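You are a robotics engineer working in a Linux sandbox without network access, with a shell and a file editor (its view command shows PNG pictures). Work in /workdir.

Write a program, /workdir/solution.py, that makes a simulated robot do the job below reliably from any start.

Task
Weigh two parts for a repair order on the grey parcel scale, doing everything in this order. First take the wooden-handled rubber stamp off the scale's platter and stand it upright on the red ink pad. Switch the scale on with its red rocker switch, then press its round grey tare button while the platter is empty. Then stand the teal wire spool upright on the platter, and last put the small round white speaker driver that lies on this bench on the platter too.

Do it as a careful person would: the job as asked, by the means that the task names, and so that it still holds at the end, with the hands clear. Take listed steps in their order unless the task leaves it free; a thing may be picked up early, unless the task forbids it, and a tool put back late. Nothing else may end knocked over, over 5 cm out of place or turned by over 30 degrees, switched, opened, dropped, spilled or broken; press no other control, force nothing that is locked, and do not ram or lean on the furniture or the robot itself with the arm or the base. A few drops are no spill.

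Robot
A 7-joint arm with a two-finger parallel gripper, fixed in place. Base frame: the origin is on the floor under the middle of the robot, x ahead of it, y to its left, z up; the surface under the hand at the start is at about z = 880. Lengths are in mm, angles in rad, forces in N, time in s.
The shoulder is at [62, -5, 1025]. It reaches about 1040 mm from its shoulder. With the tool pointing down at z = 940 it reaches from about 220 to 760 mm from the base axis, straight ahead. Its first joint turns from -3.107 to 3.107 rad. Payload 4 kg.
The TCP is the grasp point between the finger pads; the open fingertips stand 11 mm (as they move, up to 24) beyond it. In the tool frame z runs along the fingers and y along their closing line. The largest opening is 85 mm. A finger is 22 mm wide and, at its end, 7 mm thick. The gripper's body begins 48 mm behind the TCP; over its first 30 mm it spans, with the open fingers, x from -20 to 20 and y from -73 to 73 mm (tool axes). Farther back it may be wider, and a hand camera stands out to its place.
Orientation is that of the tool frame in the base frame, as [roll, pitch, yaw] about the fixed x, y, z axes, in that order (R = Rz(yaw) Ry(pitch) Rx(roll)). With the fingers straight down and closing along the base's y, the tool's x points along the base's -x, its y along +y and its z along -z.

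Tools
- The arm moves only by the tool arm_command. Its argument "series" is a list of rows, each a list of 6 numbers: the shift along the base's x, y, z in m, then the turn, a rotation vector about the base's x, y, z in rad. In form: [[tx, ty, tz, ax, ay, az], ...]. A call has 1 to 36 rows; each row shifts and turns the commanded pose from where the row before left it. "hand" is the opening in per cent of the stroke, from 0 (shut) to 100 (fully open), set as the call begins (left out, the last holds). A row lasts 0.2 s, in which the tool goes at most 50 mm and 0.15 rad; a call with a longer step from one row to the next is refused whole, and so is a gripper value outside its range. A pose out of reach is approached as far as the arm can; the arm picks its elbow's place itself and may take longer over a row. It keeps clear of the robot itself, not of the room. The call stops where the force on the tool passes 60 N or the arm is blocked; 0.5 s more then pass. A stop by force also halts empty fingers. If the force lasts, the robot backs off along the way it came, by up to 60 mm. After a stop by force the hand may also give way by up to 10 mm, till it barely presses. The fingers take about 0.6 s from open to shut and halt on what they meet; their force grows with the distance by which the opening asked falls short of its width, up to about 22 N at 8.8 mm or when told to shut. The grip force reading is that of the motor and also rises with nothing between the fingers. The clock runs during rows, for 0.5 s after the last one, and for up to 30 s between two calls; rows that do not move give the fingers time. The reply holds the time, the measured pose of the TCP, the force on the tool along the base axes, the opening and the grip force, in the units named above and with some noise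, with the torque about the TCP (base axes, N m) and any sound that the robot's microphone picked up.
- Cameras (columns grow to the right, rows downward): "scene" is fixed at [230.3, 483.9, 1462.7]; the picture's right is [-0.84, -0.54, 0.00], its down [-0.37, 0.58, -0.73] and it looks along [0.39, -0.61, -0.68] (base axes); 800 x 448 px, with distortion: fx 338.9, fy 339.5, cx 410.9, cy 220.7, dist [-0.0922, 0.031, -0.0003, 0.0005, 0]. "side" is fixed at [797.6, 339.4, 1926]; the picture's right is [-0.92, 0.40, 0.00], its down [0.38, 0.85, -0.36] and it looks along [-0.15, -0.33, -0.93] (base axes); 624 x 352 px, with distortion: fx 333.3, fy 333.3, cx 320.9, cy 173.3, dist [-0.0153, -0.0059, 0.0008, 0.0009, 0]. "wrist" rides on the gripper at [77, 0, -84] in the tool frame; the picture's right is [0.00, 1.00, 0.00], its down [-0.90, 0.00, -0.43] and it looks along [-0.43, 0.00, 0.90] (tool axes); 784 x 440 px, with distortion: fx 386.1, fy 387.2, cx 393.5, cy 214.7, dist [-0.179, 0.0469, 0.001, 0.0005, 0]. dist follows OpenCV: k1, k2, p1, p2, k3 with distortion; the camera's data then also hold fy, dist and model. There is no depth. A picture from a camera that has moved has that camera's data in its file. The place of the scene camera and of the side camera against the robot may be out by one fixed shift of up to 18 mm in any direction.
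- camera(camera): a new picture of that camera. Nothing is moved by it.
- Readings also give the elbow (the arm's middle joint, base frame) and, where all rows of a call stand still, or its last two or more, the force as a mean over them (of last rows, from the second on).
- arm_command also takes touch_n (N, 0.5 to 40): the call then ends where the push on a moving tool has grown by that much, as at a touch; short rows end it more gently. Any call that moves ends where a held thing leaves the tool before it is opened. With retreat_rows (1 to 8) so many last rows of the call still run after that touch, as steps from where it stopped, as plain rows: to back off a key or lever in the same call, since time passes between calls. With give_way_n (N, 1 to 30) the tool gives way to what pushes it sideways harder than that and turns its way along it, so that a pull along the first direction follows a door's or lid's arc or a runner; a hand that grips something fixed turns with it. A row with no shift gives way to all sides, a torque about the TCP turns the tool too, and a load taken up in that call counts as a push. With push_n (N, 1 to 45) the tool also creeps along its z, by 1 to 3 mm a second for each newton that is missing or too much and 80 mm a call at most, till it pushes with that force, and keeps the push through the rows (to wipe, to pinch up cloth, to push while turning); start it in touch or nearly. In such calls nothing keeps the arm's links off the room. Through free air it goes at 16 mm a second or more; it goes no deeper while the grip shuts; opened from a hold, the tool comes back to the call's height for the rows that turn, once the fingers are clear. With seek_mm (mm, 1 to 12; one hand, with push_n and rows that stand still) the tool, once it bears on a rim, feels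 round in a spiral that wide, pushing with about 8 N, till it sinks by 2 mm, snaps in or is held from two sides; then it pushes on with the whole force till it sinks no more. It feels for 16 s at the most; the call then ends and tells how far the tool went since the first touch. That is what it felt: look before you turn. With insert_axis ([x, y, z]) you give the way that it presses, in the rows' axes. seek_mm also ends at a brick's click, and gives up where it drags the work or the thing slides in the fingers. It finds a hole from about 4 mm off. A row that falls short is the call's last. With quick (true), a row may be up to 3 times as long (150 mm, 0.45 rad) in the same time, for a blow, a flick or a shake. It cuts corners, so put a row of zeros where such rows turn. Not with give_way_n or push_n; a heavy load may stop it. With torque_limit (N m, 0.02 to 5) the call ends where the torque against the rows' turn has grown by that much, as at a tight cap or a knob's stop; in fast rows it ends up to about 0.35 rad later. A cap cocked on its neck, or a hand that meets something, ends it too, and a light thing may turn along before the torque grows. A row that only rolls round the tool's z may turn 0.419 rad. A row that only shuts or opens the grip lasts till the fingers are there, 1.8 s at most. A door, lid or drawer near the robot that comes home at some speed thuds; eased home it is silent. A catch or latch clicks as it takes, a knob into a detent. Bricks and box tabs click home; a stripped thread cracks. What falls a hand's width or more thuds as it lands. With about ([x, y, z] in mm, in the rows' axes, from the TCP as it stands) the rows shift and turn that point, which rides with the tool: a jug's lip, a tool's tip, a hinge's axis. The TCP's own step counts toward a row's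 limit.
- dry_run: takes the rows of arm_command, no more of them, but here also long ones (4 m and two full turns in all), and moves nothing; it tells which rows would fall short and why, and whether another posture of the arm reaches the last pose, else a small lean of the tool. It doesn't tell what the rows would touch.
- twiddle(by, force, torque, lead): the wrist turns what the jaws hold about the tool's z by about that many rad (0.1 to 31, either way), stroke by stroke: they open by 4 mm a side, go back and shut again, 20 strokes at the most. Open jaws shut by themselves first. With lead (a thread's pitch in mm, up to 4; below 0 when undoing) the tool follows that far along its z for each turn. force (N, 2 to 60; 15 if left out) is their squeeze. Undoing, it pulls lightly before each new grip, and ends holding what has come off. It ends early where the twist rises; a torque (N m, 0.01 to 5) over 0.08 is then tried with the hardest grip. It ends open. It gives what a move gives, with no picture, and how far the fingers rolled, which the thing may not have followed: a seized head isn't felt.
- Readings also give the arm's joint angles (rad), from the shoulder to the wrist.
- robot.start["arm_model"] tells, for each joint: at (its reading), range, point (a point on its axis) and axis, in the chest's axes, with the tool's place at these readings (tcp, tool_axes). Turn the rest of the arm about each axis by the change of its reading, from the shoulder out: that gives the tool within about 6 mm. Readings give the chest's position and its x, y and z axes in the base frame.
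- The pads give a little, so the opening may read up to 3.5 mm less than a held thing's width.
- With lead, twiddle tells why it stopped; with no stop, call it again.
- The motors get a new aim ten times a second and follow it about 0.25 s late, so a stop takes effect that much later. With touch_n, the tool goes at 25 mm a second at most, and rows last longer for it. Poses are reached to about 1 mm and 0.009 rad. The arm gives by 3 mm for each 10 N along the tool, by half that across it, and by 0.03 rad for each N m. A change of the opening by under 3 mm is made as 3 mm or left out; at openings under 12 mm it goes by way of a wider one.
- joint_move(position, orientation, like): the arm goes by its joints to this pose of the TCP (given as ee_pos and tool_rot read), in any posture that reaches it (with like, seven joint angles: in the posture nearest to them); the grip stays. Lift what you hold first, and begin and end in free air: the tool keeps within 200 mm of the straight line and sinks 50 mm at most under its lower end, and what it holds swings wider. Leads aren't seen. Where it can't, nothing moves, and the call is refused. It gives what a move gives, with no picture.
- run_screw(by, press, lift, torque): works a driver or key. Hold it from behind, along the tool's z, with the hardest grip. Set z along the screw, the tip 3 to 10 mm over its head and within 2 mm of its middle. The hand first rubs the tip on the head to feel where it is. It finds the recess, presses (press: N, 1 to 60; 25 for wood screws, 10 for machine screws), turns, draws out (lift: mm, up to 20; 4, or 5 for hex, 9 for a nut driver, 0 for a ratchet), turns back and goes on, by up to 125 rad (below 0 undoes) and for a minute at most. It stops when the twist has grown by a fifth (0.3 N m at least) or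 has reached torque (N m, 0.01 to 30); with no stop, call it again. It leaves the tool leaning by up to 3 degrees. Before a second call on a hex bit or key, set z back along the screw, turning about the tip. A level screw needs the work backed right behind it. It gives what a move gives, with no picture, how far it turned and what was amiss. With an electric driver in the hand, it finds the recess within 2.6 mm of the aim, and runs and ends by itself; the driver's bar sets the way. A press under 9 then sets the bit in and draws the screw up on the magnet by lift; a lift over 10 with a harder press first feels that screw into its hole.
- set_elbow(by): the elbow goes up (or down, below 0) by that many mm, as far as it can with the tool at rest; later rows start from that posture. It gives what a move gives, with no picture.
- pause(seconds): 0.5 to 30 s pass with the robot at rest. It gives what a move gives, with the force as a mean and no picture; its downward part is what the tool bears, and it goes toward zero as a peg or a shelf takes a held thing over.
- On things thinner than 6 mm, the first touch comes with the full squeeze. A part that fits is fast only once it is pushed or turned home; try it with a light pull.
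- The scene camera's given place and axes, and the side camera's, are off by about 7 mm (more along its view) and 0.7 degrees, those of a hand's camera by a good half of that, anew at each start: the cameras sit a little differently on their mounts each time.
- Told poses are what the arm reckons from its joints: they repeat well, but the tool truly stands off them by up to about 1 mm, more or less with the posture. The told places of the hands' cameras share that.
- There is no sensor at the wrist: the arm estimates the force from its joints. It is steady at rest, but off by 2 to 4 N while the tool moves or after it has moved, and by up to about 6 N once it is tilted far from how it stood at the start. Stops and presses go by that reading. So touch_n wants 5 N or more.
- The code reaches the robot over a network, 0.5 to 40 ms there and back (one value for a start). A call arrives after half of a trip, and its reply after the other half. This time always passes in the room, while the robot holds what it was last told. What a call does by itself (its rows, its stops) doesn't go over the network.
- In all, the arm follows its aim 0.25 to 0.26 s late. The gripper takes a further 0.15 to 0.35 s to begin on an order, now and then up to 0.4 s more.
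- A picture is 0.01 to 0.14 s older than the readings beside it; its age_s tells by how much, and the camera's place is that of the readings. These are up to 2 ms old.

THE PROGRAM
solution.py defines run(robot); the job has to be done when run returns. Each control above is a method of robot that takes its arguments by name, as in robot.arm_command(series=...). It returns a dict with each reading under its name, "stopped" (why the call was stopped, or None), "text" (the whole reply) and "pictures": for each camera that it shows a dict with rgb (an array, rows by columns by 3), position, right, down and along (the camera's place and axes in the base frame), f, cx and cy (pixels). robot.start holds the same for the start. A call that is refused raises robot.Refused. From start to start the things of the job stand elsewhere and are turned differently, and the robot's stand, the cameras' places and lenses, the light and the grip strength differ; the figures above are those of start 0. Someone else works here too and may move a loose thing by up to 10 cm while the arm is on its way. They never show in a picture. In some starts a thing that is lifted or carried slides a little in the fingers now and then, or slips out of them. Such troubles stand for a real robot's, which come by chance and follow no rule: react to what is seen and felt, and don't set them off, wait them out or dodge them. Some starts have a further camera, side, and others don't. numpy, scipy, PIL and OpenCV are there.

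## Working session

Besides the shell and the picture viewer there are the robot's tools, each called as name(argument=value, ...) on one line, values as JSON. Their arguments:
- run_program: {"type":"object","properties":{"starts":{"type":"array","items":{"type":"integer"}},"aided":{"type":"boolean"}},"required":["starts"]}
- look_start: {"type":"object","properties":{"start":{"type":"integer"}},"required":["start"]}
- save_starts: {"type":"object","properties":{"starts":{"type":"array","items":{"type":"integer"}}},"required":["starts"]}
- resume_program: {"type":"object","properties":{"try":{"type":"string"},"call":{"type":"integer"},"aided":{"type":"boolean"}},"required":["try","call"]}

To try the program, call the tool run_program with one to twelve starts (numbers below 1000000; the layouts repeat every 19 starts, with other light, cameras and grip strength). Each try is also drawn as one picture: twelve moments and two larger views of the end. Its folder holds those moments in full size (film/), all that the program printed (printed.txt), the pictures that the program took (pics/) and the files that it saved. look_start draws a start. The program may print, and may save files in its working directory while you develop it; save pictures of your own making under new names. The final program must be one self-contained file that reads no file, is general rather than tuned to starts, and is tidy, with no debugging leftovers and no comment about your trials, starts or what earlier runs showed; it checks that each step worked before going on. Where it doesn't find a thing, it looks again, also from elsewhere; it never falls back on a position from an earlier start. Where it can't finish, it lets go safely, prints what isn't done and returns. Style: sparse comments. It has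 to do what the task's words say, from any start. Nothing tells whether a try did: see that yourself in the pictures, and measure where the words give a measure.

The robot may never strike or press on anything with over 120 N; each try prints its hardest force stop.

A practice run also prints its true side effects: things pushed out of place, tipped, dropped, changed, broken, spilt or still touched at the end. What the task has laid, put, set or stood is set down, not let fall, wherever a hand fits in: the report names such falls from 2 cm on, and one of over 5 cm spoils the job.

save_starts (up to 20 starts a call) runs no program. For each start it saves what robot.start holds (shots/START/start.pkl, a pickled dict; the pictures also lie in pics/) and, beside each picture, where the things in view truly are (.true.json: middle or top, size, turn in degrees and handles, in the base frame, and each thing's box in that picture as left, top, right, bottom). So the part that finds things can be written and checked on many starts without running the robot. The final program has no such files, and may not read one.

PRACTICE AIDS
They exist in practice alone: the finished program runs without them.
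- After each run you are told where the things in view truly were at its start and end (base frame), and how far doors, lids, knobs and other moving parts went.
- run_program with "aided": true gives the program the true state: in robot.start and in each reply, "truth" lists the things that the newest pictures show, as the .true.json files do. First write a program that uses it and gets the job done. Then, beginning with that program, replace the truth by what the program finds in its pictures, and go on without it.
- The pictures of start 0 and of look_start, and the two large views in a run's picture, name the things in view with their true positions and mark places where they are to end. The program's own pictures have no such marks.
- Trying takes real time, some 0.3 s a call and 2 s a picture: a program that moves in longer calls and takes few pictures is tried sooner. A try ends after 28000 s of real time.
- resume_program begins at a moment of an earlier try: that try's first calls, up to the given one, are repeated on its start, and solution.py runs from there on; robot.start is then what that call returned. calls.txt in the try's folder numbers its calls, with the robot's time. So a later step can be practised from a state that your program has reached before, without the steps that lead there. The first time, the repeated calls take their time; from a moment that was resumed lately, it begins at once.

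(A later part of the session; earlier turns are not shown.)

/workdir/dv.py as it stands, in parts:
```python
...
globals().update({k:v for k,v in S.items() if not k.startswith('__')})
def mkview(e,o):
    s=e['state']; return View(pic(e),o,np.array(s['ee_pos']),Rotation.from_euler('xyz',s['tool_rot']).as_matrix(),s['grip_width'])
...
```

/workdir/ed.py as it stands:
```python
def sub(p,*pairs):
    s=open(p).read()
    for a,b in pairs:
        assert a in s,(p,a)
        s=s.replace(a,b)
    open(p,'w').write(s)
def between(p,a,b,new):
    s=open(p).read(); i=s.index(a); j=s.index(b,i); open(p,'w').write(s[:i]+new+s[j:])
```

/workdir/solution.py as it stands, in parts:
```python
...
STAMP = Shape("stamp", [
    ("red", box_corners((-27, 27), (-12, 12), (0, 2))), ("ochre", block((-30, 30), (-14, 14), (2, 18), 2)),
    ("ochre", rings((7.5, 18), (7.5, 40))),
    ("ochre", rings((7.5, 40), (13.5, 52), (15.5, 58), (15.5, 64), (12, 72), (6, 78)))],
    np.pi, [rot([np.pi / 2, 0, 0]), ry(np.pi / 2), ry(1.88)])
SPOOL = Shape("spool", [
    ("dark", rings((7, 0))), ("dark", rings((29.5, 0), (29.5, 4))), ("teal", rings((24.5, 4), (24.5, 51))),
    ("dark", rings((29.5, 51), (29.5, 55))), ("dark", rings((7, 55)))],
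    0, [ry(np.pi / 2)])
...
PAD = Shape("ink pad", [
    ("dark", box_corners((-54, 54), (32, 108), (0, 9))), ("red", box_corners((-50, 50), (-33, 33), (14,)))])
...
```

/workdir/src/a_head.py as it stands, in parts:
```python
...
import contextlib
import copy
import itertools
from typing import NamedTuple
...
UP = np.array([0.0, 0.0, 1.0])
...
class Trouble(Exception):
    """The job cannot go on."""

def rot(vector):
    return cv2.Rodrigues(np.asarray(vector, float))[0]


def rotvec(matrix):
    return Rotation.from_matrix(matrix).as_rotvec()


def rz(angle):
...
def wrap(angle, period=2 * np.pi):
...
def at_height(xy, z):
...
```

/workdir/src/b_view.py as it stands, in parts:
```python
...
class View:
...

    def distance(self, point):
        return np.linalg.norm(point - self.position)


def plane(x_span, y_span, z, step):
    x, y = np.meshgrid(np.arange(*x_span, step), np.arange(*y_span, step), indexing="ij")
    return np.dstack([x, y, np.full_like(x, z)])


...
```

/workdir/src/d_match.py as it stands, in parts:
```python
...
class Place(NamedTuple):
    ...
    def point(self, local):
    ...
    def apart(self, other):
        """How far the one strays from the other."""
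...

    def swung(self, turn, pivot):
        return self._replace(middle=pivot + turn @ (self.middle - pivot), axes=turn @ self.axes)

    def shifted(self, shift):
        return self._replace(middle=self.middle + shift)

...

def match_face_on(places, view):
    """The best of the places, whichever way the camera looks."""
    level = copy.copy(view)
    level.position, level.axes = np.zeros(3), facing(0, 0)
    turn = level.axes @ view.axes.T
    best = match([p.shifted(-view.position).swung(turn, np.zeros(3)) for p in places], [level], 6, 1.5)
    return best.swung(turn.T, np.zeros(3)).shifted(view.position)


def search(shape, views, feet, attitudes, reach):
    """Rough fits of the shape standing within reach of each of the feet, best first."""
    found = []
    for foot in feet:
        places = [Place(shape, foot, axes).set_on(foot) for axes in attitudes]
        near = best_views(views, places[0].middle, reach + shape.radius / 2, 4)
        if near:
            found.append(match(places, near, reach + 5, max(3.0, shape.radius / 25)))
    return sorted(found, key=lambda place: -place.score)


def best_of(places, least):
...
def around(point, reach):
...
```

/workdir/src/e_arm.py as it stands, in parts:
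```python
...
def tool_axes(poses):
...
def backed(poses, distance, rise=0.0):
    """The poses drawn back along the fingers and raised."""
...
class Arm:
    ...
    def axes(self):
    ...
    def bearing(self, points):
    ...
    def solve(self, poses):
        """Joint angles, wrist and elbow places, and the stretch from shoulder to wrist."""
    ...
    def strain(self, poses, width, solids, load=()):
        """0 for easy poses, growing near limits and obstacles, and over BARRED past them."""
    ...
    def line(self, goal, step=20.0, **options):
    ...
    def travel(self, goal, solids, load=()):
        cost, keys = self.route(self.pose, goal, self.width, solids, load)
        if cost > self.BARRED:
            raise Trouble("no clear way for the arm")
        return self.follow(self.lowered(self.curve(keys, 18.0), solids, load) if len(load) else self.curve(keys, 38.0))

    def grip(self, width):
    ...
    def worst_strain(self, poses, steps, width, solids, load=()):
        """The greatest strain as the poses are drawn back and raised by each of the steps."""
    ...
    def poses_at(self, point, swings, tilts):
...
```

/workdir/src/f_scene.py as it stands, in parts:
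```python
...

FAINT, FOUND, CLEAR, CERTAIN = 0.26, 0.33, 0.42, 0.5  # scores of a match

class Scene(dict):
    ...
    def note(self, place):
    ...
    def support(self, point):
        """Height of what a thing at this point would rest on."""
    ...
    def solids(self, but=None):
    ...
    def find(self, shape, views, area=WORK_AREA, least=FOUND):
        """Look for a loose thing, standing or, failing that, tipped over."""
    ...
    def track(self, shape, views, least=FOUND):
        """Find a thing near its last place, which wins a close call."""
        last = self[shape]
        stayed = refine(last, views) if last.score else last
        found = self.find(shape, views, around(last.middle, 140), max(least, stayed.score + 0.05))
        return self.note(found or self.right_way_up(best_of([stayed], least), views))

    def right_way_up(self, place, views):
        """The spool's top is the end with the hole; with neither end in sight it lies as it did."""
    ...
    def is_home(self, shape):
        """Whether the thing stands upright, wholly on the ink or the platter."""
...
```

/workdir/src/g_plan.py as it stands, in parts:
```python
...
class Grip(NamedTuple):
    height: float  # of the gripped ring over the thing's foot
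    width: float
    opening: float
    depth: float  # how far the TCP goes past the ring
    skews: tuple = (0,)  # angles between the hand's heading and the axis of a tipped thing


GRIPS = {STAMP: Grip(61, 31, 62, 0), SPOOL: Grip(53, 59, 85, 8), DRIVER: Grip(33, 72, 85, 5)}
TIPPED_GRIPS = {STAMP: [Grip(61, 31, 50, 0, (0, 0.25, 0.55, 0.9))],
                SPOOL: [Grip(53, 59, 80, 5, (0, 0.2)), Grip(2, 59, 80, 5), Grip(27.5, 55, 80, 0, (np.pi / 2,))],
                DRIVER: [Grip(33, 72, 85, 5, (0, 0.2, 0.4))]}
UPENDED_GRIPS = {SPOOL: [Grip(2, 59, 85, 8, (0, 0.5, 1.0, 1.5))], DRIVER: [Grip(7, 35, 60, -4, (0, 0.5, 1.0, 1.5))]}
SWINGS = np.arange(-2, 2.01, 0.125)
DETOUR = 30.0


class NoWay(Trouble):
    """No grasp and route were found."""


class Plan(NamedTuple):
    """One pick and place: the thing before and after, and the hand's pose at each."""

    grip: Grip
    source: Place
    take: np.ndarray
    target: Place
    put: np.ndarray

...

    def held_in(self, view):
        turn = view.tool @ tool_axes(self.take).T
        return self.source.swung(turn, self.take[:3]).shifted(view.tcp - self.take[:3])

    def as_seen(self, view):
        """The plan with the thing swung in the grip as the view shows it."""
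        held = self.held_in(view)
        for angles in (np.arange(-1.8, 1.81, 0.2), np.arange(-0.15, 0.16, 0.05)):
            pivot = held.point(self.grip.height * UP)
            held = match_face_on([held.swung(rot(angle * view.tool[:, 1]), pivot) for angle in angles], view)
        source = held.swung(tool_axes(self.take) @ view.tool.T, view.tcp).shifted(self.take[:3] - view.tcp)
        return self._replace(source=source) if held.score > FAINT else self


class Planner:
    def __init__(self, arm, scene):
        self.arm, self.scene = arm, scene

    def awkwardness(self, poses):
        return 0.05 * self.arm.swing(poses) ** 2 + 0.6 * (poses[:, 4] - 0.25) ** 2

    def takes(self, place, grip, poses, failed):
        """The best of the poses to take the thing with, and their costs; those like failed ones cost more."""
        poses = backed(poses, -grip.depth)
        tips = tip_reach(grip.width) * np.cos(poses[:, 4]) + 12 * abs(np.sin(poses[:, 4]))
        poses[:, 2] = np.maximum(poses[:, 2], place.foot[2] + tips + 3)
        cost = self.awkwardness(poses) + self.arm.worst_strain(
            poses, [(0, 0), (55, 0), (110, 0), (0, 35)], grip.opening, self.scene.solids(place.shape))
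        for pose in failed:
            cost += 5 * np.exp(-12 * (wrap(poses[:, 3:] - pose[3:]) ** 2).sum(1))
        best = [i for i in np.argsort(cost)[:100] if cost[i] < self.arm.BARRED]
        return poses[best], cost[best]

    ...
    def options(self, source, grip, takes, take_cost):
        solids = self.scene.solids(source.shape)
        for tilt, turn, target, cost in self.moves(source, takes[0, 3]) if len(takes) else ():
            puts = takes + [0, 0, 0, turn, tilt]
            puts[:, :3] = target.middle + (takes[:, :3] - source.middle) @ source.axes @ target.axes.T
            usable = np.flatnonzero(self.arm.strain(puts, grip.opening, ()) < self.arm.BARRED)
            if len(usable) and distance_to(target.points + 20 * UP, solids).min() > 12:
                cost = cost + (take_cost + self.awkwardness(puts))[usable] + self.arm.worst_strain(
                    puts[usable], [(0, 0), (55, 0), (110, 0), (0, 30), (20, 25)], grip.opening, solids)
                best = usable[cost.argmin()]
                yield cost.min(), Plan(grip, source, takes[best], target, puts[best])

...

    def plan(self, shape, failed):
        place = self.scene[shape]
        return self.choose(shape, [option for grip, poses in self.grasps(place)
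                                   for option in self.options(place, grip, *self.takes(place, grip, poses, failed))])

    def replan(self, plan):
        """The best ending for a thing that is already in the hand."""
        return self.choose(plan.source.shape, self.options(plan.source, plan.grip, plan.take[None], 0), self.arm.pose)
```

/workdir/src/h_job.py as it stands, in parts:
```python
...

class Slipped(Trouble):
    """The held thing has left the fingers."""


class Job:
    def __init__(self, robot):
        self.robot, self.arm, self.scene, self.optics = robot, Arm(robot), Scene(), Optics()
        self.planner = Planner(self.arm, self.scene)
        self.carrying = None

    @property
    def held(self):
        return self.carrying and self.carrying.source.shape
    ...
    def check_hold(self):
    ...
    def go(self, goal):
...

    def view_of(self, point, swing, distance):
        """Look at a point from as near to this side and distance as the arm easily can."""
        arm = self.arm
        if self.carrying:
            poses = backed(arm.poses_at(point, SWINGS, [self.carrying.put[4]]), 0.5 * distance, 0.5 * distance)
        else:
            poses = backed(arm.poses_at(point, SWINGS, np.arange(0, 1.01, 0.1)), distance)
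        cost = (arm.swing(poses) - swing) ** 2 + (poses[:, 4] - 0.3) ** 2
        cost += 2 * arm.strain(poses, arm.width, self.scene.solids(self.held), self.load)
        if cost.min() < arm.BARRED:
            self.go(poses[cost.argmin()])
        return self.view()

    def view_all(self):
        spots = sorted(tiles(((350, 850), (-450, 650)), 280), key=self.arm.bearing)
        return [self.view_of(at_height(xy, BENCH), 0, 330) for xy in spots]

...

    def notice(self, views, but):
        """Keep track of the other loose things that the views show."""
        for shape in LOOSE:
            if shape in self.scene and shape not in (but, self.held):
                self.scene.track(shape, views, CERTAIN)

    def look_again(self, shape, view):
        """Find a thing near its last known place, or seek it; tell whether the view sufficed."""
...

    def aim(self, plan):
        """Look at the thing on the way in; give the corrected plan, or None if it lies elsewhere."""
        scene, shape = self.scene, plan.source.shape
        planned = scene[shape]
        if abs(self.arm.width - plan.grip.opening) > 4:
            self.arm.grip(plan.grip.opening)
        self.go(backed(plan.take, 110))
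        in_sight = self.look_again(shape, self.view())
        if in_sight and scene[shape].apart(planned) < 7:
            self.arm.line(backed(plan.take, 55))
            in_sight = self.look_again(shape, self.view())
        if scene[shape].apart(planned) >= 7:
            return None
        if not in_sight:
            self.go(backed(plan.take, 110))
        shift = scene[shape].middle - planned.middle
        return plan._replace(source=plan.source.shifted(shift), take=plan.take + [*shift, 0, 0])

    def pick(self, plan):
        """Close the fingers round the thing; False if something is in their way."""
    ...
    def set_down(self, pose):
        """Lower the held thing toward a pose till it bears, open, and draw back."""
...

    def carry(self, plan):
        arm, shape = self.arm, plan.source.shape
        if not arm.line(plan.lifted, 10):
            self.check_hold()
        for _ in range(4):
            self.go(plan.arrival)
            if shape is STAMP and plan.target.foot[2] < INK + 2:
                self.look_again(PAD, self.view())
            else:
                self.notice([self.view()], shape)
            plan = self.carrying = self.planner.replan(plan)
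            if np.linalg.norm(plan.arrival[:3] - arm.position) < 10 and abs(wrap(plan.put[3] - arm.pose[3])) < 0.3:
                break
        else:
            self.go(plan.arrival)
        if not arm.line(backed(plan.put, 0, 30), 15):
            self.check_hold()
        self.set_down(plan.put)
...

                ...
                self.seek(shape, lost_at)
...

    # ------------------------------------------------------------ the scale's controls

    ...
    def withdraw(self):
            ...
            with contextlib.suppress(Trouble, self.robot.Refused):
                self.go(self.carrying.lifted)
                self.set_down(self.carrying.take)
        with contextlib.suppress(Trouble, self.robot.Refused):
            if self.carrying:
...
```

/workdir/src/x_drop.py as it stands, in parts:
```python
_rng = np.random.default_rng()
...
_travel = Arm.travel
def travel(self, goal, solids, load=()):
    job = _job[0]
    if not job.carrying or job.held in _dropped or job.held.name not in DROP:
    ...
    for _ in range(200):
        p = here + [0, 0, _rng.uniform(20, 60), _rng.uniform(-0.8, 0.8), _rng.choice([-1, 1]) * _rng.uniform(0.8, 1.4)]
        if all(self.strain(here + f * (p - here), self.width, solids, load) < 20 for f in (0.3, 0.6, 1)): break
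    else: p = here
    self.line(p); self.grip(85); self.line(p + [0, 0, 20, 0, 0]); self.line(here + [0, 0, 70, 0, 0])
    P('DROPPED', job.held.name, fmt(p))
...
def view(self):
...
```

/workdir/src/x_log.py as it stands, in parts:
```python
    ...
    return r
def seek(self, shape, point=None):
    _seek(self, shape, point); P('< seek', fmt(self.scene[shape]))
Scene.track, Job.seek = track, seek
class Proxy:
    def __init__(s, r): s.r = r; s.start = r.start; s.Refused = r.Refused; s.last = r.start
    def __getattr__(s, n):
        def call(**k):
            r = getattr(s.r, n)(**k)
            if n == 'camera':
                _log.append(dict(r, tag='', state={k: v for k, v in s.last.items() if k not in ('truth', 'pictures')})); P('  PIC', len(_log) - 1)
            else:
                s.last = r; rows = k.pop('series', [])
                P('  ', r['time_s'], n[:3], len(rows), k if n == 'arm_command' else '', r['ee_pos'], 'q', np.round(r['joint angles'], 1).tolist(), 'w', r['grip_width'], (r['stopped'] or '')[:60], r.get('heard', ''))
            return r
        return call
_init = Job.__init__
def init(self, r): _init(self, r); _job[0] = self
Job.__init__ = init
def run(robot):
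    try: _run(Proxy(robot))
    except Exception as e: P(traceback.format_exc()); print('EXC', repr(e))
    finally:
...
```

run_program(starts=[1,9], aided=true)

```text
start 1: the program ran to its end; ended at 286 s after 149 calls; force stops 0; side effects: spool was dropped, not set down; stamp was dropped, not set down; rubber stamp was let fall 6 cm into its place; picture: runs/012_start1/film.png
truly, at the start (base frame, mm): rubber stamp middle [770.0, -123.0, 969.0], turned 156.0 degrees; ink pad top [611.0, 211.0, 894.0], turned -74.0 degrees; parcel scale power switch middle [513.0, -132.0, 926.0], turned to -7.0 degrees (shut -7.0, open 7.0); parcel scale tare button middle [520.0, -62.0, 928.0], slid to -0.0 (shut 0.0, open 4.0); teal wire spool middle [503.0, 173.0, 907.0], turned -169.0 degrees; parcel scale platter top [685.0, -32.0, 930.0], turned -90.0 degrees; small 4 ohm driver middle [663.0, 382.0, 897.0], turned -73.0 degrees; spike blister pack middle [500.0, 520.0, 888.0], turned -96.0 degrees
truly, at the end (base frame, mm): rubber stamp middle [603.0, -29.0, 969.0], turned 153.0 degrees; ink pad top [611.0, 211.0, 894.0], turned -74.0 degrees; parcel scale power switch middle [513.0, -132.0, 926.0], turned to -7.0 degrees (shut -7.0, open 7.0); parcel scale tare button middle [520.0, -62.0, 928.0], slid to -0.0 (shut 0.0, open 4.0); teal wire spool middle [523.0, -21.0, 953.0], turned -137.0 degrees; parcel scale platter top [685.0, -32.0, 930.0], turned -90.0 degrees; small 4 ohm driver middle [443.0, -41.0, 897.0], turned -51.0 degrees; parcel scale middle [650.0, -32.0, 905.0], turned -90.0 degrees; ink pad middle [646.0, 221.0, 888.0], turned -74.0 degrees; open gift carton left flap middle [620.0, -404.0, 1022.0], turned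 to 125.0 degrees (shut 0.0, open 150.0); blister sealer lever middle [821.0, 224.0, 1196.0], turned to -0.0 degrees (shut 0.0, open 75.0); blister sealer ram middle [830.0, 280.0, 1028.0], slid to -0.0 (shut 0.0, open 52.0); index card middle [820.0, -342.0, 881.0], turned -95.0 degrees
truly, parts that move: parcel scale power switch turns from -7 (shut) to 7 (open) degrees: -7 at the start, -7 to -7 on the way, -7 at the end; parcel scale tare button slides from 0 (shut) to 4 (open) mm: -0 at the start, -0 to -0 on the way, -0 at the end; blister sealer lever turns from 0 (shut) to 75 (open) degrees: -0 at the start, -0 to -0 on the way, -0 at the end; blister sealer ram slides from 0 (shut) to 52 (open) mm: -0 at the start, -0 to -0 on the way, -0 at the end; open gift carton left flap turns from 0 (shut) to 150 (open) degrees: 125 at the start, 125 to 125 on the way, 125 at the end; blister sealer power switch turns from -7 (shut) to 7 (open) degrees: -7 at the start, -7 to -7 on the way, -7 at the end; cards drawer slides from 0 (shut) to 384 (open) mm: 0 at the start, 0 to 0 on the way, 0 at the end; tag printer power switch turns from -7 (shut) to 7 (open) degrees: -7 at the start, -7 to -7 on the way, -7 at the end

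start 9: the program ran to its end; ended at 198 s after 105 calls; force stops 0; side effects: driver small tipped; spool was dropped, not set down; driver small was dropped, not set down; teal wire spool was let fall 8 cm into its place; small 4 ohm driver was let fall 9 cm into its place; picture: runs/012_start9/film.png
truly, at the start (base frame, mm): rubber stamp middle [603.0, 4.0, 969.0], turned 103.0 degrees; ink pad top [360.0, 143.0, 894.0], turned -53.0 degrees; parcel scale power switch middle [463.0, -184.0, 926.0], turned to -7.0 degrees (shut -7.0, open 7.0); parcel scale tare button middle [470.0, -114.0, 928.0], slid to -0.0 (shut 0.0, open 4.0); teal wire spool middle [391.0, 343.0, 907.0], turned 1.0 degrees; parcel scale platter top [635.0, -84.0, 930.0], turned -90.0 degrees; small 4 ohm driver middle [528.0, 326.0, 897.0], turned -61.0 degrees; ink pad middle [389.0, 165.0, 888.0], turned -53.0 degrees; parcel scale middle [600.0, -84.0, 905.0], turned -90.0 degrees; blister sealer lever middle [771.0, 174.0, 1196.0], turned to -0.0 degrees (shut 0.0, open 75.0)
truly, at the end (base frame, mm): rubber stamp middle [609.0, 8.0, 969.0], turned 99.0 degrees; ink pad top [360.0, 143.0, 894.0], turned -53.0 degrees; parcel scale power switch middle [463.0, -184.0, 926.0], turned to -7.0 degrees (shut -7.0, open 7.0); parcel scale tare button middle [470.0, -114.0, 927.0], slid to 0.5 (shut 0.0, open 4.0); teal wire spool middle [489.0, -126.0, 958.0], turned 11.0 degrees; parcel scale platter top [635.0, -84.0, 930.0], turned -90.0 degrees; small 4 ohm driver middle [555.0, 12.0, 947.0], turned -19.0 degrees; parcel scale middle [600.0, -84.0, 905.0], turned -90.0 degrees; blister sealer lever middle [771.0, 174.0, 1196.0], turned to -0.0 degrees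 (shut 0.0, open 75.0); blister sealer ram middle [780.0, 230.0, 1028.0], slid to -0.0 (shut 0.0, open 52.0); ink pad middle [389.0, 165.0, 888.0], turned -53.0 degrees; blister sealer power switch middle [750.0, 315.0, 926.0], turned to -7.0 degrees (shut -7.0, open 7.0)
truly, parts that move: parcel scale power switch turns from -7 (shut) to 7 (open) degrees: -7 at the start, -7 to -7 on the way, -7 at the end; parcel scale tare button slides from 0 (shut) to 4 (open) mm: -0 at the start, -0 to 0.5 on the way, 0.5 at the end; blister sealer lever turns from 0 (shut) to 75 (open) degrees: -0 at the start, -0 to -0 on the way, -0 at the end; blister sealer ram slides from 0 (shut) to 52 (open) mm: -0 at the start, -0 to -0 on the way, -0 at the end; blister sealer power switch turns from -7 (shut) to 7 (open) degrees: -7 at the start, -7 to -7 on the way, -7 at the end; open gift carton left flap turns from 0 (shut) to 150 (open) degrees: 125 at the start, 125 to 125 on the way, 125 at the end; tag printer power switch turns from -7 (shut) to 7 (open) degrees: -7 at the start, -7 to -7 on the way, -7 at the end; tag printer print button slides from 0 (shut) to 4 (open) mm: -0 at the start, -0 to -0 on the way, -0 at the end
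EXC AttributeError("'NoneType' object has no attribute 'take'")
```

```bash
cd /workdir && grep -h "EXP\|Error" runs/012_start*/out.txt
```

```text
EXP teal wire spool width 60.0 (14, [-7.0, -1.0, 17.0]) 24.8
EXP d 5 w 60.0 before (37, [-6.0, -1.0, 17.0]) after (37, [-7.0, -1.0, 17.0]) force 15.3 w 60.0
EXP d 4 w 60.0 before (37, [-6.0, -0.0, 16.0]) after (37, [-6.0, -1.0, 17.0]) force 10.3 w 60.0
EXP d 3 w 60.0 before (37, [-6.0, -1.0, 17.0]) after (37, [-6.0, -0.0, 17.0]) force 8.7 w 60.0
EXP d 2.5 w 60.0 before (37, [-6.0, 0.0, 17.0]) after (37, [-7.0, 0.0, 16.0]) force 6.2 w 60.0
EXP d 2 w 60.0 before (37, [-6.0, -1.0, 17.0]) after (37, [-6.0, -1.0, 17.0]) force 6.0 w 60.0
EXP d 1.5 w 60.0 before (37, [-6.0, -1.0, 17.0]) after (37, [-6.0, -0.0, 16.0]) force 3.4 w 60.0
EXP d 1 w 60.0 before (37, [-6.0, 0.0, 16.0]) after (0, [-48.0, -2.0, 88.0]) force 0.0 w 58.8
EXP lost
EXP small 4 ohm driver width 70.8 (14, [-4.0, 1.0, 10.0]) 24.9
EXP d 5 w 70.8 before (38, [-4.0, -0.0, 11.0]) after (38, [-4.0, -0.0, 10.0]) force 15.9 w 70.8
EXP d 4 w 70.8 before (36, [-3.0, -1.0, 10.0]) after (36, [-4.0, -1.0, 10.0]) force 11.0 w 70.8
EXP d 3 w 70.8 before (38, [-4.0, -1.0, 11.0]) after (38, [-3.0, 0.0, 11.0]) force 8.0 w 70.8
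EXP d 2.5 w 70.8 before (37, [-4.0, -1.0, 10.0]) after (37, [-3.0, -1.0, 10.0]) force 6.1 w 70.8
EXP d 2 w 70.8 before (38, [-4.0, 0.0, 10.0]) after (38, [-3.0, -0.0, 10.0]) force 3.9 w 70.8
EXP d 1.5 w 70.8 before (36, [-4.0, 0.0, 10.0]) after (0, [6.0, 6.0, 50.0]) force 0.0 w 70.0
EXP lost
EXP rubber stamp width 31.2 (20, [-8.0, -1.0, 20.0]) 25.2
EXP d 5 w 31.2 before (29, [-8.0, 0.0, 20.0]) after (29, [-9.0, 0.0, 20.0]) force 13.0 w 31.2
EXP d 4 w 31.2 before (45, [-9.0, -1.0, 19.0]) after (45, [-9.0, -1.0, 19.0]) force 8.9 w 31.2
EXP d 3 w 31.2 before (29, [-9.0, -0.0, 20.0]) after (29, [-9.0, -0.0, 20.0]) force 6.6 w 31.2
EXP d 2.5 w 31.2 before (46, [-9.0, 0.0, 20.0]) after (45, [-8.0, -0.0, 20.0]) force 4.3 w 31.2
EXP d 2 w 31.2 before (30, [-9.0, 0.0, 20.0]) after (0, [-56.0, 35.0, 61.0]) force 0.0 w 28.8
EXP lost
EXP teal wire spool width 58.9 (15, [-7.0, -0.0, 16.0]) 44.6
EXP d 5 w 58.9 before (37, [-7.0, -1.0, 16.0]) after (37, [-7.0, -1.0, 15.0]) force 19.5 w 58.9
EXP d 4 w 58.9 before (37, [-7.0, 0.0, 16.0]) after (37, [-7.0, 0.0, 16.0]) force 15.0 w 58.9
EXP d 3 w 58.9 before (37, [-7.0, -1.0, 16.0]) after (37, [-7.0, -1.0, 16.0]) force 10.9 w 58.9
EXP d 2.5 w 58.9 before (37, [-6.0, -0.0, 16.0]) after (37, [-7.0, -1.0, 16.0]) force 6.8 w 58.9
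EXP d 2 w 58.9 before (37, [-7.0, -1.0, 16.0]) after (37, [-7.0, -1.0, 16.0]) force 6.9 w 58.9
EXP d 1.5 w 58.9 before (38, [-7.0, -1.0, 16.0]) after (1, [-7.0, -8.0, 104.0]) force 0.2 w 57.7
EXP lost
EXP small 4 ohm driver width 71.3 (14, [-5.0, -0.0, 11.0]) 44.3
EXP d 5 w 71.3 before (38, [-4.0, -1.0, 10.0]) after (37, [-4.0, -0.0, 11.0]) force 19.4 w 71.3
EXP d 4 w 71.3 before (37, [-5.0, -0.0, 11.0]) after (37, [-4.0, -0.0, 11.0]) force 14.9 w 71.3
EXP d 3 w 71.3 before (38, [-4.0, -1.0, 11.0]) after (38, [-4.0, -1.0, 10.0]) force 7.8 w 71.3
EXP d 2.5 w 71.3 before (38, [-4.0, -0.0, 10.0]) after (38, [-4.0, 0.0, 11.0]) force 7.0 w 71.3
EXP d 2 w 71.3 before (37, [-4.0, -0.0, 10.0]) after (180, [-17.0, -7.0, 143.0]) force 0.0 w 70.1
EXP lost
AttributeError: 'NoneType' object has no attribute 'take'
```

```bash
cd /workdir && sed -e 's/^        ims.append.*/        h0=pl.held_in(v); piv=h0.point(g.height*UP); print("   ",*["%2.0f"%(100*max(match_face_on([h0.swung(rot(a*v.tool[:,1]),piv).shifted(-dz*UP)],v).score for dz in (0,))) for a in np.arange(-1.8,1.81,0.15)])/' -e '/^cv2.imwrite/d' t_hand.py > t_hand2.py && python t_hand2.py; grep -n "PIC 4[01]$\|PIC 5[34]$\|PIC 7[23]$" -A6 runs/011_start5/out.txt | grep " arm " | cut -c1-150
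```

```text
011_start5 40 expected 90 seen 12 true 179 [ 0.47 -4.09 12.02] score 0.35 0.0s
    25 33 30 23 18 15 10  6  5  7  5  2  2  1  5 13 13 11 10  9  5  1 -3 -2 -1
011_start5 46 expected 90 seen 90 true 93 [-0.17  2.06  1.52] score 0.61 0.0s
     9  8  7  8  8  8 11 12 14 19 31 47 59 41 40 16 21 11  4  3 10 11  9  6  3
011_start5 50 expected 90 seen 90 true 90 [ 1.2   1.55 -1.2 ] score 0.00 0.0s
    25 25 25 25 25 25 25 25 25 25 25 25 25 25 25 25 25 25 25 25 25 25 25 25 25
011_start5 54 expected 0 seen 57 true 53 [-0.22  6.25  2.71] score 0.38 0.0s
     7  9  9 13 12  9 16 15 14  9  4 -2  1 -5 -7 -6 -2  3 10 11 12  9  8  9  1
011_start5 59 expected 90 seen 90 true 90 [ 0.83  2.41 -0.7 ] score 0.00 0.0s
    25 26 26 26 25 25 26 26 25 25 26 26 26 25 26 26 26 26 26 26 26 26 26 26 26
011_start5 63 expected 0 seen 3 true 178 [-0.19 -0.32  0.42] score 0.54 0.0s
    -8 -9 -9 -9 -4  2  8 16 21 24 37 49 54 37 37 24 12 -0 -1  0  3  4  2  3  3
011_start5 73 expected 90 seen 90 true 179 [-3.22  9.79 29.26] score 0.00 0.0s
    18 17 17 17 18 16 11 13 12 11  9  1 -3 -3  1 -8 -6  3  8  9 14 14 12  9  9
011_start5 85 expected 90 seen 90 true 92 [0.17 2.21 0.24] score 0.63 0.0s
     3  3  3  2  2  2  5  8 10 14 34 44 62 46 44 20 22 11  3  1  8  9  8  5  3
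011_start5 93 expected 0 seen 6 true 7 [-0.23  1.2   0.43] score 0.63 0.0s
    -6 -7 -6 -6 -0  5 10 17 25 35 44 63 46 25 28 20  7 -3  1  2  5  5  3  3  3
011_start6 18 expected 0 seen 6 true 2 [ 2.13  0.89 -5.34] score 0.33 0.0s
    23 26 30 31 26 25 26 31 36 34 33 36 23 32 13  7 -0 -2 -5 -6 -2 -0  0 -1  3
010_start4 18 expected 14 seen 16 true 14 [ 0.46  0.11 -2.08] score 0.42 0.0s
    12 17 19 20 20 19 17 13 20 22 35 40 39 36 30 20 19 22 21 17  2 -4 -1 -1  1
010_start1 29 expected 0 seen 43 true 180 [  3.15 -12.88  -0.41] score 0.34 0.0s
    -4 -3 -1 -1  5  2  5  8 12 17 17 23 26 30 33 33 32 34 32 28 19 13 11  8  4
195-   273.9 arm 2 {} [641.6, -277.1, 992.0] q [-0.2, 0.8, 0.8, 0.9, -0.5, 1.5, 0.1] w 59.2  
197-   275.1 arm 16 {'touch_n': 6} [642.1, -276.7, 992.2] q [-0.2, 0.8, 0.7, 0.9, -0.5, 1.5, 0.1] w 59.2 stopped in row 3: the force on the tool chang
198-   276.1 arm 16 {'touch_n': 6} [642.0, -276.9, 992.4] q [-0.2, 0.8, 0.7, 0.9, -0.5, 1.5, 0.1] w 59.2 stopped in row 3: the force on the tool chang
208-   286.6 arm 3 {'hand': 100.0} [635.3, -262.3, 1084.7] q [0.0, 0.7, 0.9, 1.0, -0.5, 1.4, 0.0] w 85.2  
209-   293.2 arm 29 {} [650.0, -212.4, 1060.7] q [0.2, 0.8, 0.5, 0.9, 0.3, 1.4, 1.7] w 85.2  
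276-   394.6 arm 1 {} [569.5, -172.0, 996.2] q [0.4, 0.3, 0.9, 2.0, -0.7, 0.5, 0.7] w 80.0  
277-   397.1 arm 10 {'touch_n': 8} [596.2, -181.5, 956.2] q [0.2, 0.4, 0.7, 1.9, -0.9, 0.4, 0.9] w 80.0  
278-   399.1 arm 3 {'hand': 0.0} [596.0, -181.3, 956.6] q [0.2, 0.4, 0.7, 1.9, -0.9, 0.4, 0.9] w 59.6  
279-   401.2 arm 4 {} [595.6, -181.3, 991.4] q [0.3, 0.4, 0.8, 1.9, -0.8, 0.5, 0.7] w 60.0  
280-   409.3 arm 36 {} [617.3, -234.7, 1005.1] q [0.1, 0.9, 0.8, 0.8, -0.1, 1.6, 1.5] w 60.0  
285-   414.6 arm 2 {} [666.4, -291.4, 1011.5] q [0.3, 0.9, 0.9, 1.2, 0.3, 0.9, 1.7] w 60.0  
287-   416.8 arm 14 {'touch_n': 6} [665.3, -291.4, 995.4] q [0.3, 0.9, 0.9, 1.3, 0.3, 0.9, 1.6] w 60.0 stopped in row 8: the force on the tool changed
288-   418.0 arm 9 {'touch_n': 6} [664.9, -291.2, 995.5] q [0.3, 0.9, 0.9, 1.3, 0.3, 0.9, 1.6] w 60.0 stopped in row 4: the force on the tool changed 
382-   574.4 arm 24 {} [707.4, -270.7, 1059.8] q [0.2, 1.0, 1.0, 0.7, -0.1, 1.4, 2.0] w 85.2  
383-   575.7 arm 4 {} [709.6, -309.1, 1013.0] q [0.1, 1.0, 1.0, 0.8, -0.2, 1.2, 2.1] w 85.2  
384-   578.2 arm 10 {'touch_n': 8} [713.0, -340.0, 976.7] q [0.1, 1.1, 0.9, 0.8, -0.2, 1.2, 2.1] w 85.2  
385-   580.5 arm 3 {'hand': 0.0} [713.0, -340.1, 977.7] q [0.1, 1.1, 0.9, 0.8, -0.2, 1.2, 2.1] w 59.6  
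386-   582.3 arm 4 {} [712.6, -340.6, 1011.8] q [0.1, 1.0, 0.9, 0.7, -0.2, 1.2, 2.1] w 58.0  
392-   599.0 arm 2 {} [656.1, -270.5, 984.8] q [0.6, 1.1, 1.5, 1.6, -0.9, 0.6, -0.2] w 56.4  
394-   600.3 arm 14 {'touch_n': 6} [656.4, -270.4, 981.5] q [0.6, 1.1, 1.5, 1.6, -0.9, 0.6, -0.2] w 56.4 stopped in row 4: the force on the tool chang
395-   601.5 arm 13 {'touch_n': 6} [656.8, -270.7, 981.2] q [0.6, 1.1, 1.5, 1.6, -0.9, 0.6, -0.2] w 56.4 stopped in row 3: the force on the tool chang
```

```bash
cd /workdir && python - <<'E'
from ed import *
between('src/g_plan.py','    def as_seen(self, view):','class Planner:','''    def as_seen(self, view):
        """The plan with the thing swung and slid in the grip, if the view plainly shows that."""
        held = expected = match_face_on([self.held_in(view)], view)
        for angles, slides in ((np.arange(-1.8, 1.81, 0.2), (0, 12)), (np.arange(-0.15, 0.16, 0.05), (-5, 0, 5))):
            pivot = held.point(self.grip.height * UP)
            held = match_face_on([held.swung(rot(angle * view.tool[:, 1]), pivot).shifted(-slide * UP)
                                  for angle in angles for slide in slides], view)
        source = held.swung(tool_axes(self.take) @ view.tool.T, view.tcp).shifted(self.take[:3] - view.tcp)
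        return self._replace(source=source) if held.score > max(FAINT, expected.score + 0.15) else self


''')
sub('src/d_match.py',('[level], 6, 1.5)','[level], 9, 1.5)'))
E
python t_hand.py
```

```text
011_start5 40 expected 90 seen 12 true 179 [-0.27 -0.76  1.33] score 0.43 0.1s
011_start5 46 expected 90 seen 90 true 93 [0.14 4.3  0.6 ] score 0.00 0.1s
011_start5 50 expected 90 seen 90 true 90 [ 1.2   1.55 -1.2 ] score 0.00 0.0s
011_start5 54 expected 0 seen 94 true 53 [1.03 3.28 5.34] score 0.47 0.1s
011_start5 59 expected 90 seen 90 true 90 [ 0.83  2.41 -0.7 ] score 0.00 0.0s
011_start5 63 expected 0 seen 0 true 178 [1.3  0.74 2.42] score 0.00 0.1s
011_start5 73 expected 90 seen 90 true 179 [-3.22  9.79 29.26] score 0.00 0.1s
011_start5 85 expected 90 seen 90 true 92 [ 0.55  2.93 -0.03] score 0.00 0.1s
011_start5 93 expected 0 seen 0 true 7 [-0.31  1.1  -0.37] score 0.62 0.1s
011_start6 18 expected 0 seen 0 true 2 [-2.    0.71  0.29] score 0.00 0.0s
010_start4 18 expected 14 seen 14 true 14 [ 0.16 -0.69  0.84] score 0.00 0.0s
010_start1 29 expected 0 seen 40 true 180 [  5.45 -19.93  -9.22] score 0.43 0.1s
```

```bash
cd /workdir && python - <<'E'
from ed import *
between('src/g_plan.py','    def held_in(self, view):','class Planner:','\n')
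between('src/d_match.py','def match_face_on','def search(shape','')
between('src/d_match.py','    def swung(self','    def shifted(self','')
sub('src/a_head.py',('import copy\n',''))
between('src/a_head.py','def rotvec(','def rz(','')
between('src/b_view.py','\n    def distance(self, point):','\n\ndef plane(','')
sub('dv.py',('def mkview','View.distance=lambda s,p: np.linalg.norm(p-s.position)\ndef mkview'))
sub('src/g_plan.py',('''and the axis of a tipped thing
''','''and the axis of a tipped thing
    cost: float = 0.0
'''),('Grip(2, 59, 80, 5), Grip(27.5, 55, 80, 0, (np.pi / 2,))],','Grip(27.5, 55, 80, 0, (np.pi / 2,)),\n                        Grip(2, 59, 80, 5, cost=DETOUR)],'),
('SWINGS = np.arange(-2, 2.01, 0.125)\nDETOUR = 30.0\n',''),
('GRIPS = {STAMP: Grip(61, 31, 62, 0)','DETOUR = 30.0  # the cost of needing one more grasp\nSWINGS = np.arange(-2, 2.01, 0.125)\nGRIPS = {STAMP: Grip(61, 31, 62, 0)'),
('cost = self.awkwardness(poses) + self.arm.worst_strain(','cost = grip.cost + self.awkwardness(poses) + self.arm.worst_strain('),
('(0, 30), (20, 25)]','(0, 35)]'))
sub('src/f_scene.py',('''max(least, stayed.score + 0.05))
        return self.note(found or self.right_way_up(best_of([stayed], least), views))''','''max(least, stayed.score + 0.05))
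        return self.note(found or self.right_way_up(best_of([stayed], least - 0.06), views))'''),
('FAINT, FOUND, CLEAR, CERTAIN = 0.26, 0.33, 0.42, 0.5','FAINT, FOUND, CLEAR, CERTAIN = 0.28, 0.33, 0.42, 0.5'))
sub('src/e_arm.py',('''    def travel(self, goal, solids, load=()):
''','''    def right_elbow(self):
        sag = self.solve(self.pose)[2][2] - self.state["elbow"][2]
        if sag > 20:
            with contextlib.suppress(self.robot.Refused):
                self.state = self.robot.set_elbow(by=float(sag))

    def travel(self, goal, solids, load=()):
        self.right_elbow()
'''),('raise Trouble("no clear way for the arm")','raise NoWay("the arm has no clear way")'))
between('src/g_plan.py','class NoWay(','class Plan(','')
between('src/h_job.py','class Slipped(','class Job:','')
sub('src/a_head.py',('''def rot(vector)''','''class NoWay(Trouble):
    """No grasp or route is clear."""


class Slipped(Trouble):
    """The held thing has left the fingers."""


def rot(vector)'''))
between('src/h_job.py','    def view_of(self','    def view_all(self','''    def view_of(self, point, swing, distance):
        """Look at a point from as near to this side and distance as the arm easily can."""
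        arm = self.arm
        poses = backed(arm.poses_at(point, SWINGS, np.arange(0, 1.01, 0.1)), distance)
        cost = (arm.swing(poses) - swing) ** 2 + (poses[:, 4] - 0.3) ** 2
        cost += 2 * arm.strain(poses, arm.width, self.scene.solids(self.held), self.load)
        with contextlib.suppress(NoWay):
            self.go(poses[cost.argmin()])
        return self.view()

''')
between('src/h_job.py','    def seek(self, shape','    def notice(self','''    def seek(self, shape, point=None):
        """Find a thing anew: round a point from two sides and, short of a clear match, all over the bench."""
        scene, views, near = self.scene, [], None
        scene.pop(shape, None)
        if point is not None:
            point = at_height(point, scene.support(point) + 30)
            views = [self.view_of(point, swing, 200) for swing in (-0.8, 0.8)]
            self.notice(views, shape)
            near = scene.find(shape, views, around(point, 210), FAINT)
        if near and near.score > CLEAR:
            scene.note(near)
        elif not scene.note(scene.find(shape, views + self.view_all(), least=CLEAR if near else FOUND) or near):
            raise Trouble(f"the {shape.name} is not to be found")

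    def tell_spool_ends(self):
        place = self.scene[SPOOL]
        swing = wrap(place.toward + np.pi / 2 - self.arm.bearing(place.middle), np.pi)
        views = [self.view_of(place.middle + offset * place.axes[:, 2], swing, 140) for offset in (160, -160)]
        self.scene.note(self.scene.right_way_up(place, views))

''')
between('src/h_job.py','    def plan(self, shape','    def aim(self','''    def plan(self, shape, failed):
        """Plan the next pick and place, after a second look if the first finds no way."""
        if shape is SPOOL and abs(self.scene[SPOOL].axes[2, 2]) < 0.5:
            self.tell_spool_ends()
        try:
            return self.planner.plan(shape, failed)
        except NoWay:
            self.seek(shape, self.scene[shape].middle)
            return self.planner.plan(shape, failed)

''')
between('src/h_job.py','    def carry(self',"    # ------------------------------------------------------------ the scale's",'''    def put_back(self):
        self.go(self.carrying.lifted)
        self.set_down(self.carrying.take)

    def carry(self, plan):
        """Take the held thing to its spot, which is looked at and followed if it has moved."""
        arm, shape = self.arm, plan.source.shape
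        if not arm.line(plan.lifted, 10):
            self.check_hold()
        for _ in range(4):
            self.go(plan.arrival)
            if shape is STAMP and not plan.tipped:
                self.look_again(PAD, self.view())
            else:
                self.notice([self.view()], shape)
            last, plan = plan, self.planner.replan(plan)
            self.carrying = plan
            if plan.target.apart(last.target) < 10:
                break
        self.go(backed(plan.put, 0, 60 if plan.tipped else 35))
        self.set_down(plan.put)
        self.scene[shape] = plan.target._replace(score=0.0)

    def try_once(self, shape, failed):
        """One pick and place; tell whether the thing was set down. Grasps that fail are added to failed."""
        arm, plan = self.arm, self.plan(shape, failed)
        try:
            aimed = self.aim(plan)
            if aimed is None:
                return False
            if self.pick(aimed):
                self.carry(aimed)
                return True
        except NoWay:
            if self.carrying:
                self.put_back()
        except Slipped:
            lost_at = arm.position
            arm.grip(plan.grip.opening)
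            arm.line(backed(arm.pose, 60))
            self.seek(shape, lost_at)
            if np.linalg.norm(lost_at - plan.take[:3]) > 30:
                return False
        failed.append(plan.take)
        return False

    def bring(self, shape):
        """Put a thing where the task wants it, taking it up again if it slips or ends wrongly."""
        failed = []
        for _ in range(16):
            if self.try_once(shape, failed):
                self.look_again(shape, self.view_of(self.scene[shape].middle, self.arm.swing(self.arm.pose), 130))
                if self.scene.is_home(shape):
                    return
        raise Trouble(f"the {shape.name} could not be put in its place")

''')
sub('src/h_job.py',('''                self.go(self.carrying.lifted)
                self.set_down(self.carrying.take)
        with''','''                self.put_back()
        with'''))
sub('src/x_drop.py',("[0, 0, _rng.uniform(20, 60), _rng.uniform(-0.8, 0.8), _rng.choice([-1, 1]) * _rng.uniform(0.8, 1.4)]","[0, 0, _rng.uniform(0, 15), _rng.uniform(-0.8, 0.8), _rng.choice([-1, 1]) * _rng.uniform(0.9, 1.4)]"),("self.line(p); self.grip(85);","self.line(p); self.grip(85); self.grip(85);"))
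E
cat src/[a-w]_*.py src/x_log.py src/x_drop.py > solution.py; python -m pyflakes solution.py 2>&1 | head; python t_plan.py | head -3
```

```text
python3.13: No module named pyflakes
start10 stamp [0.25 0.25] [-0.28  0.25] z894 0.6s spool [-0.12  0.25] [0.06 0.25] z930 1.0s driver [-0.37  0.6 ] [-0.49  0.6 ] z930 0.6s
start13 stamp [0.25 0.35] [-0.17  0.35] z894 0.4s spool [-0.37  0.4 ] [-0.29  0.4 ] z930 0.7s driver [0.12 0.35] [-0.27  0.35] z930 0.6s
start17 stamp [-0.38  0.4 ] [-0.38  0.4 ] z894 0.4s spool [0.12 0.35] [-0.18  0.35] z930 0.8s driver [0.  0.3] [-0.26  0.3 ] z930 0.6s
```

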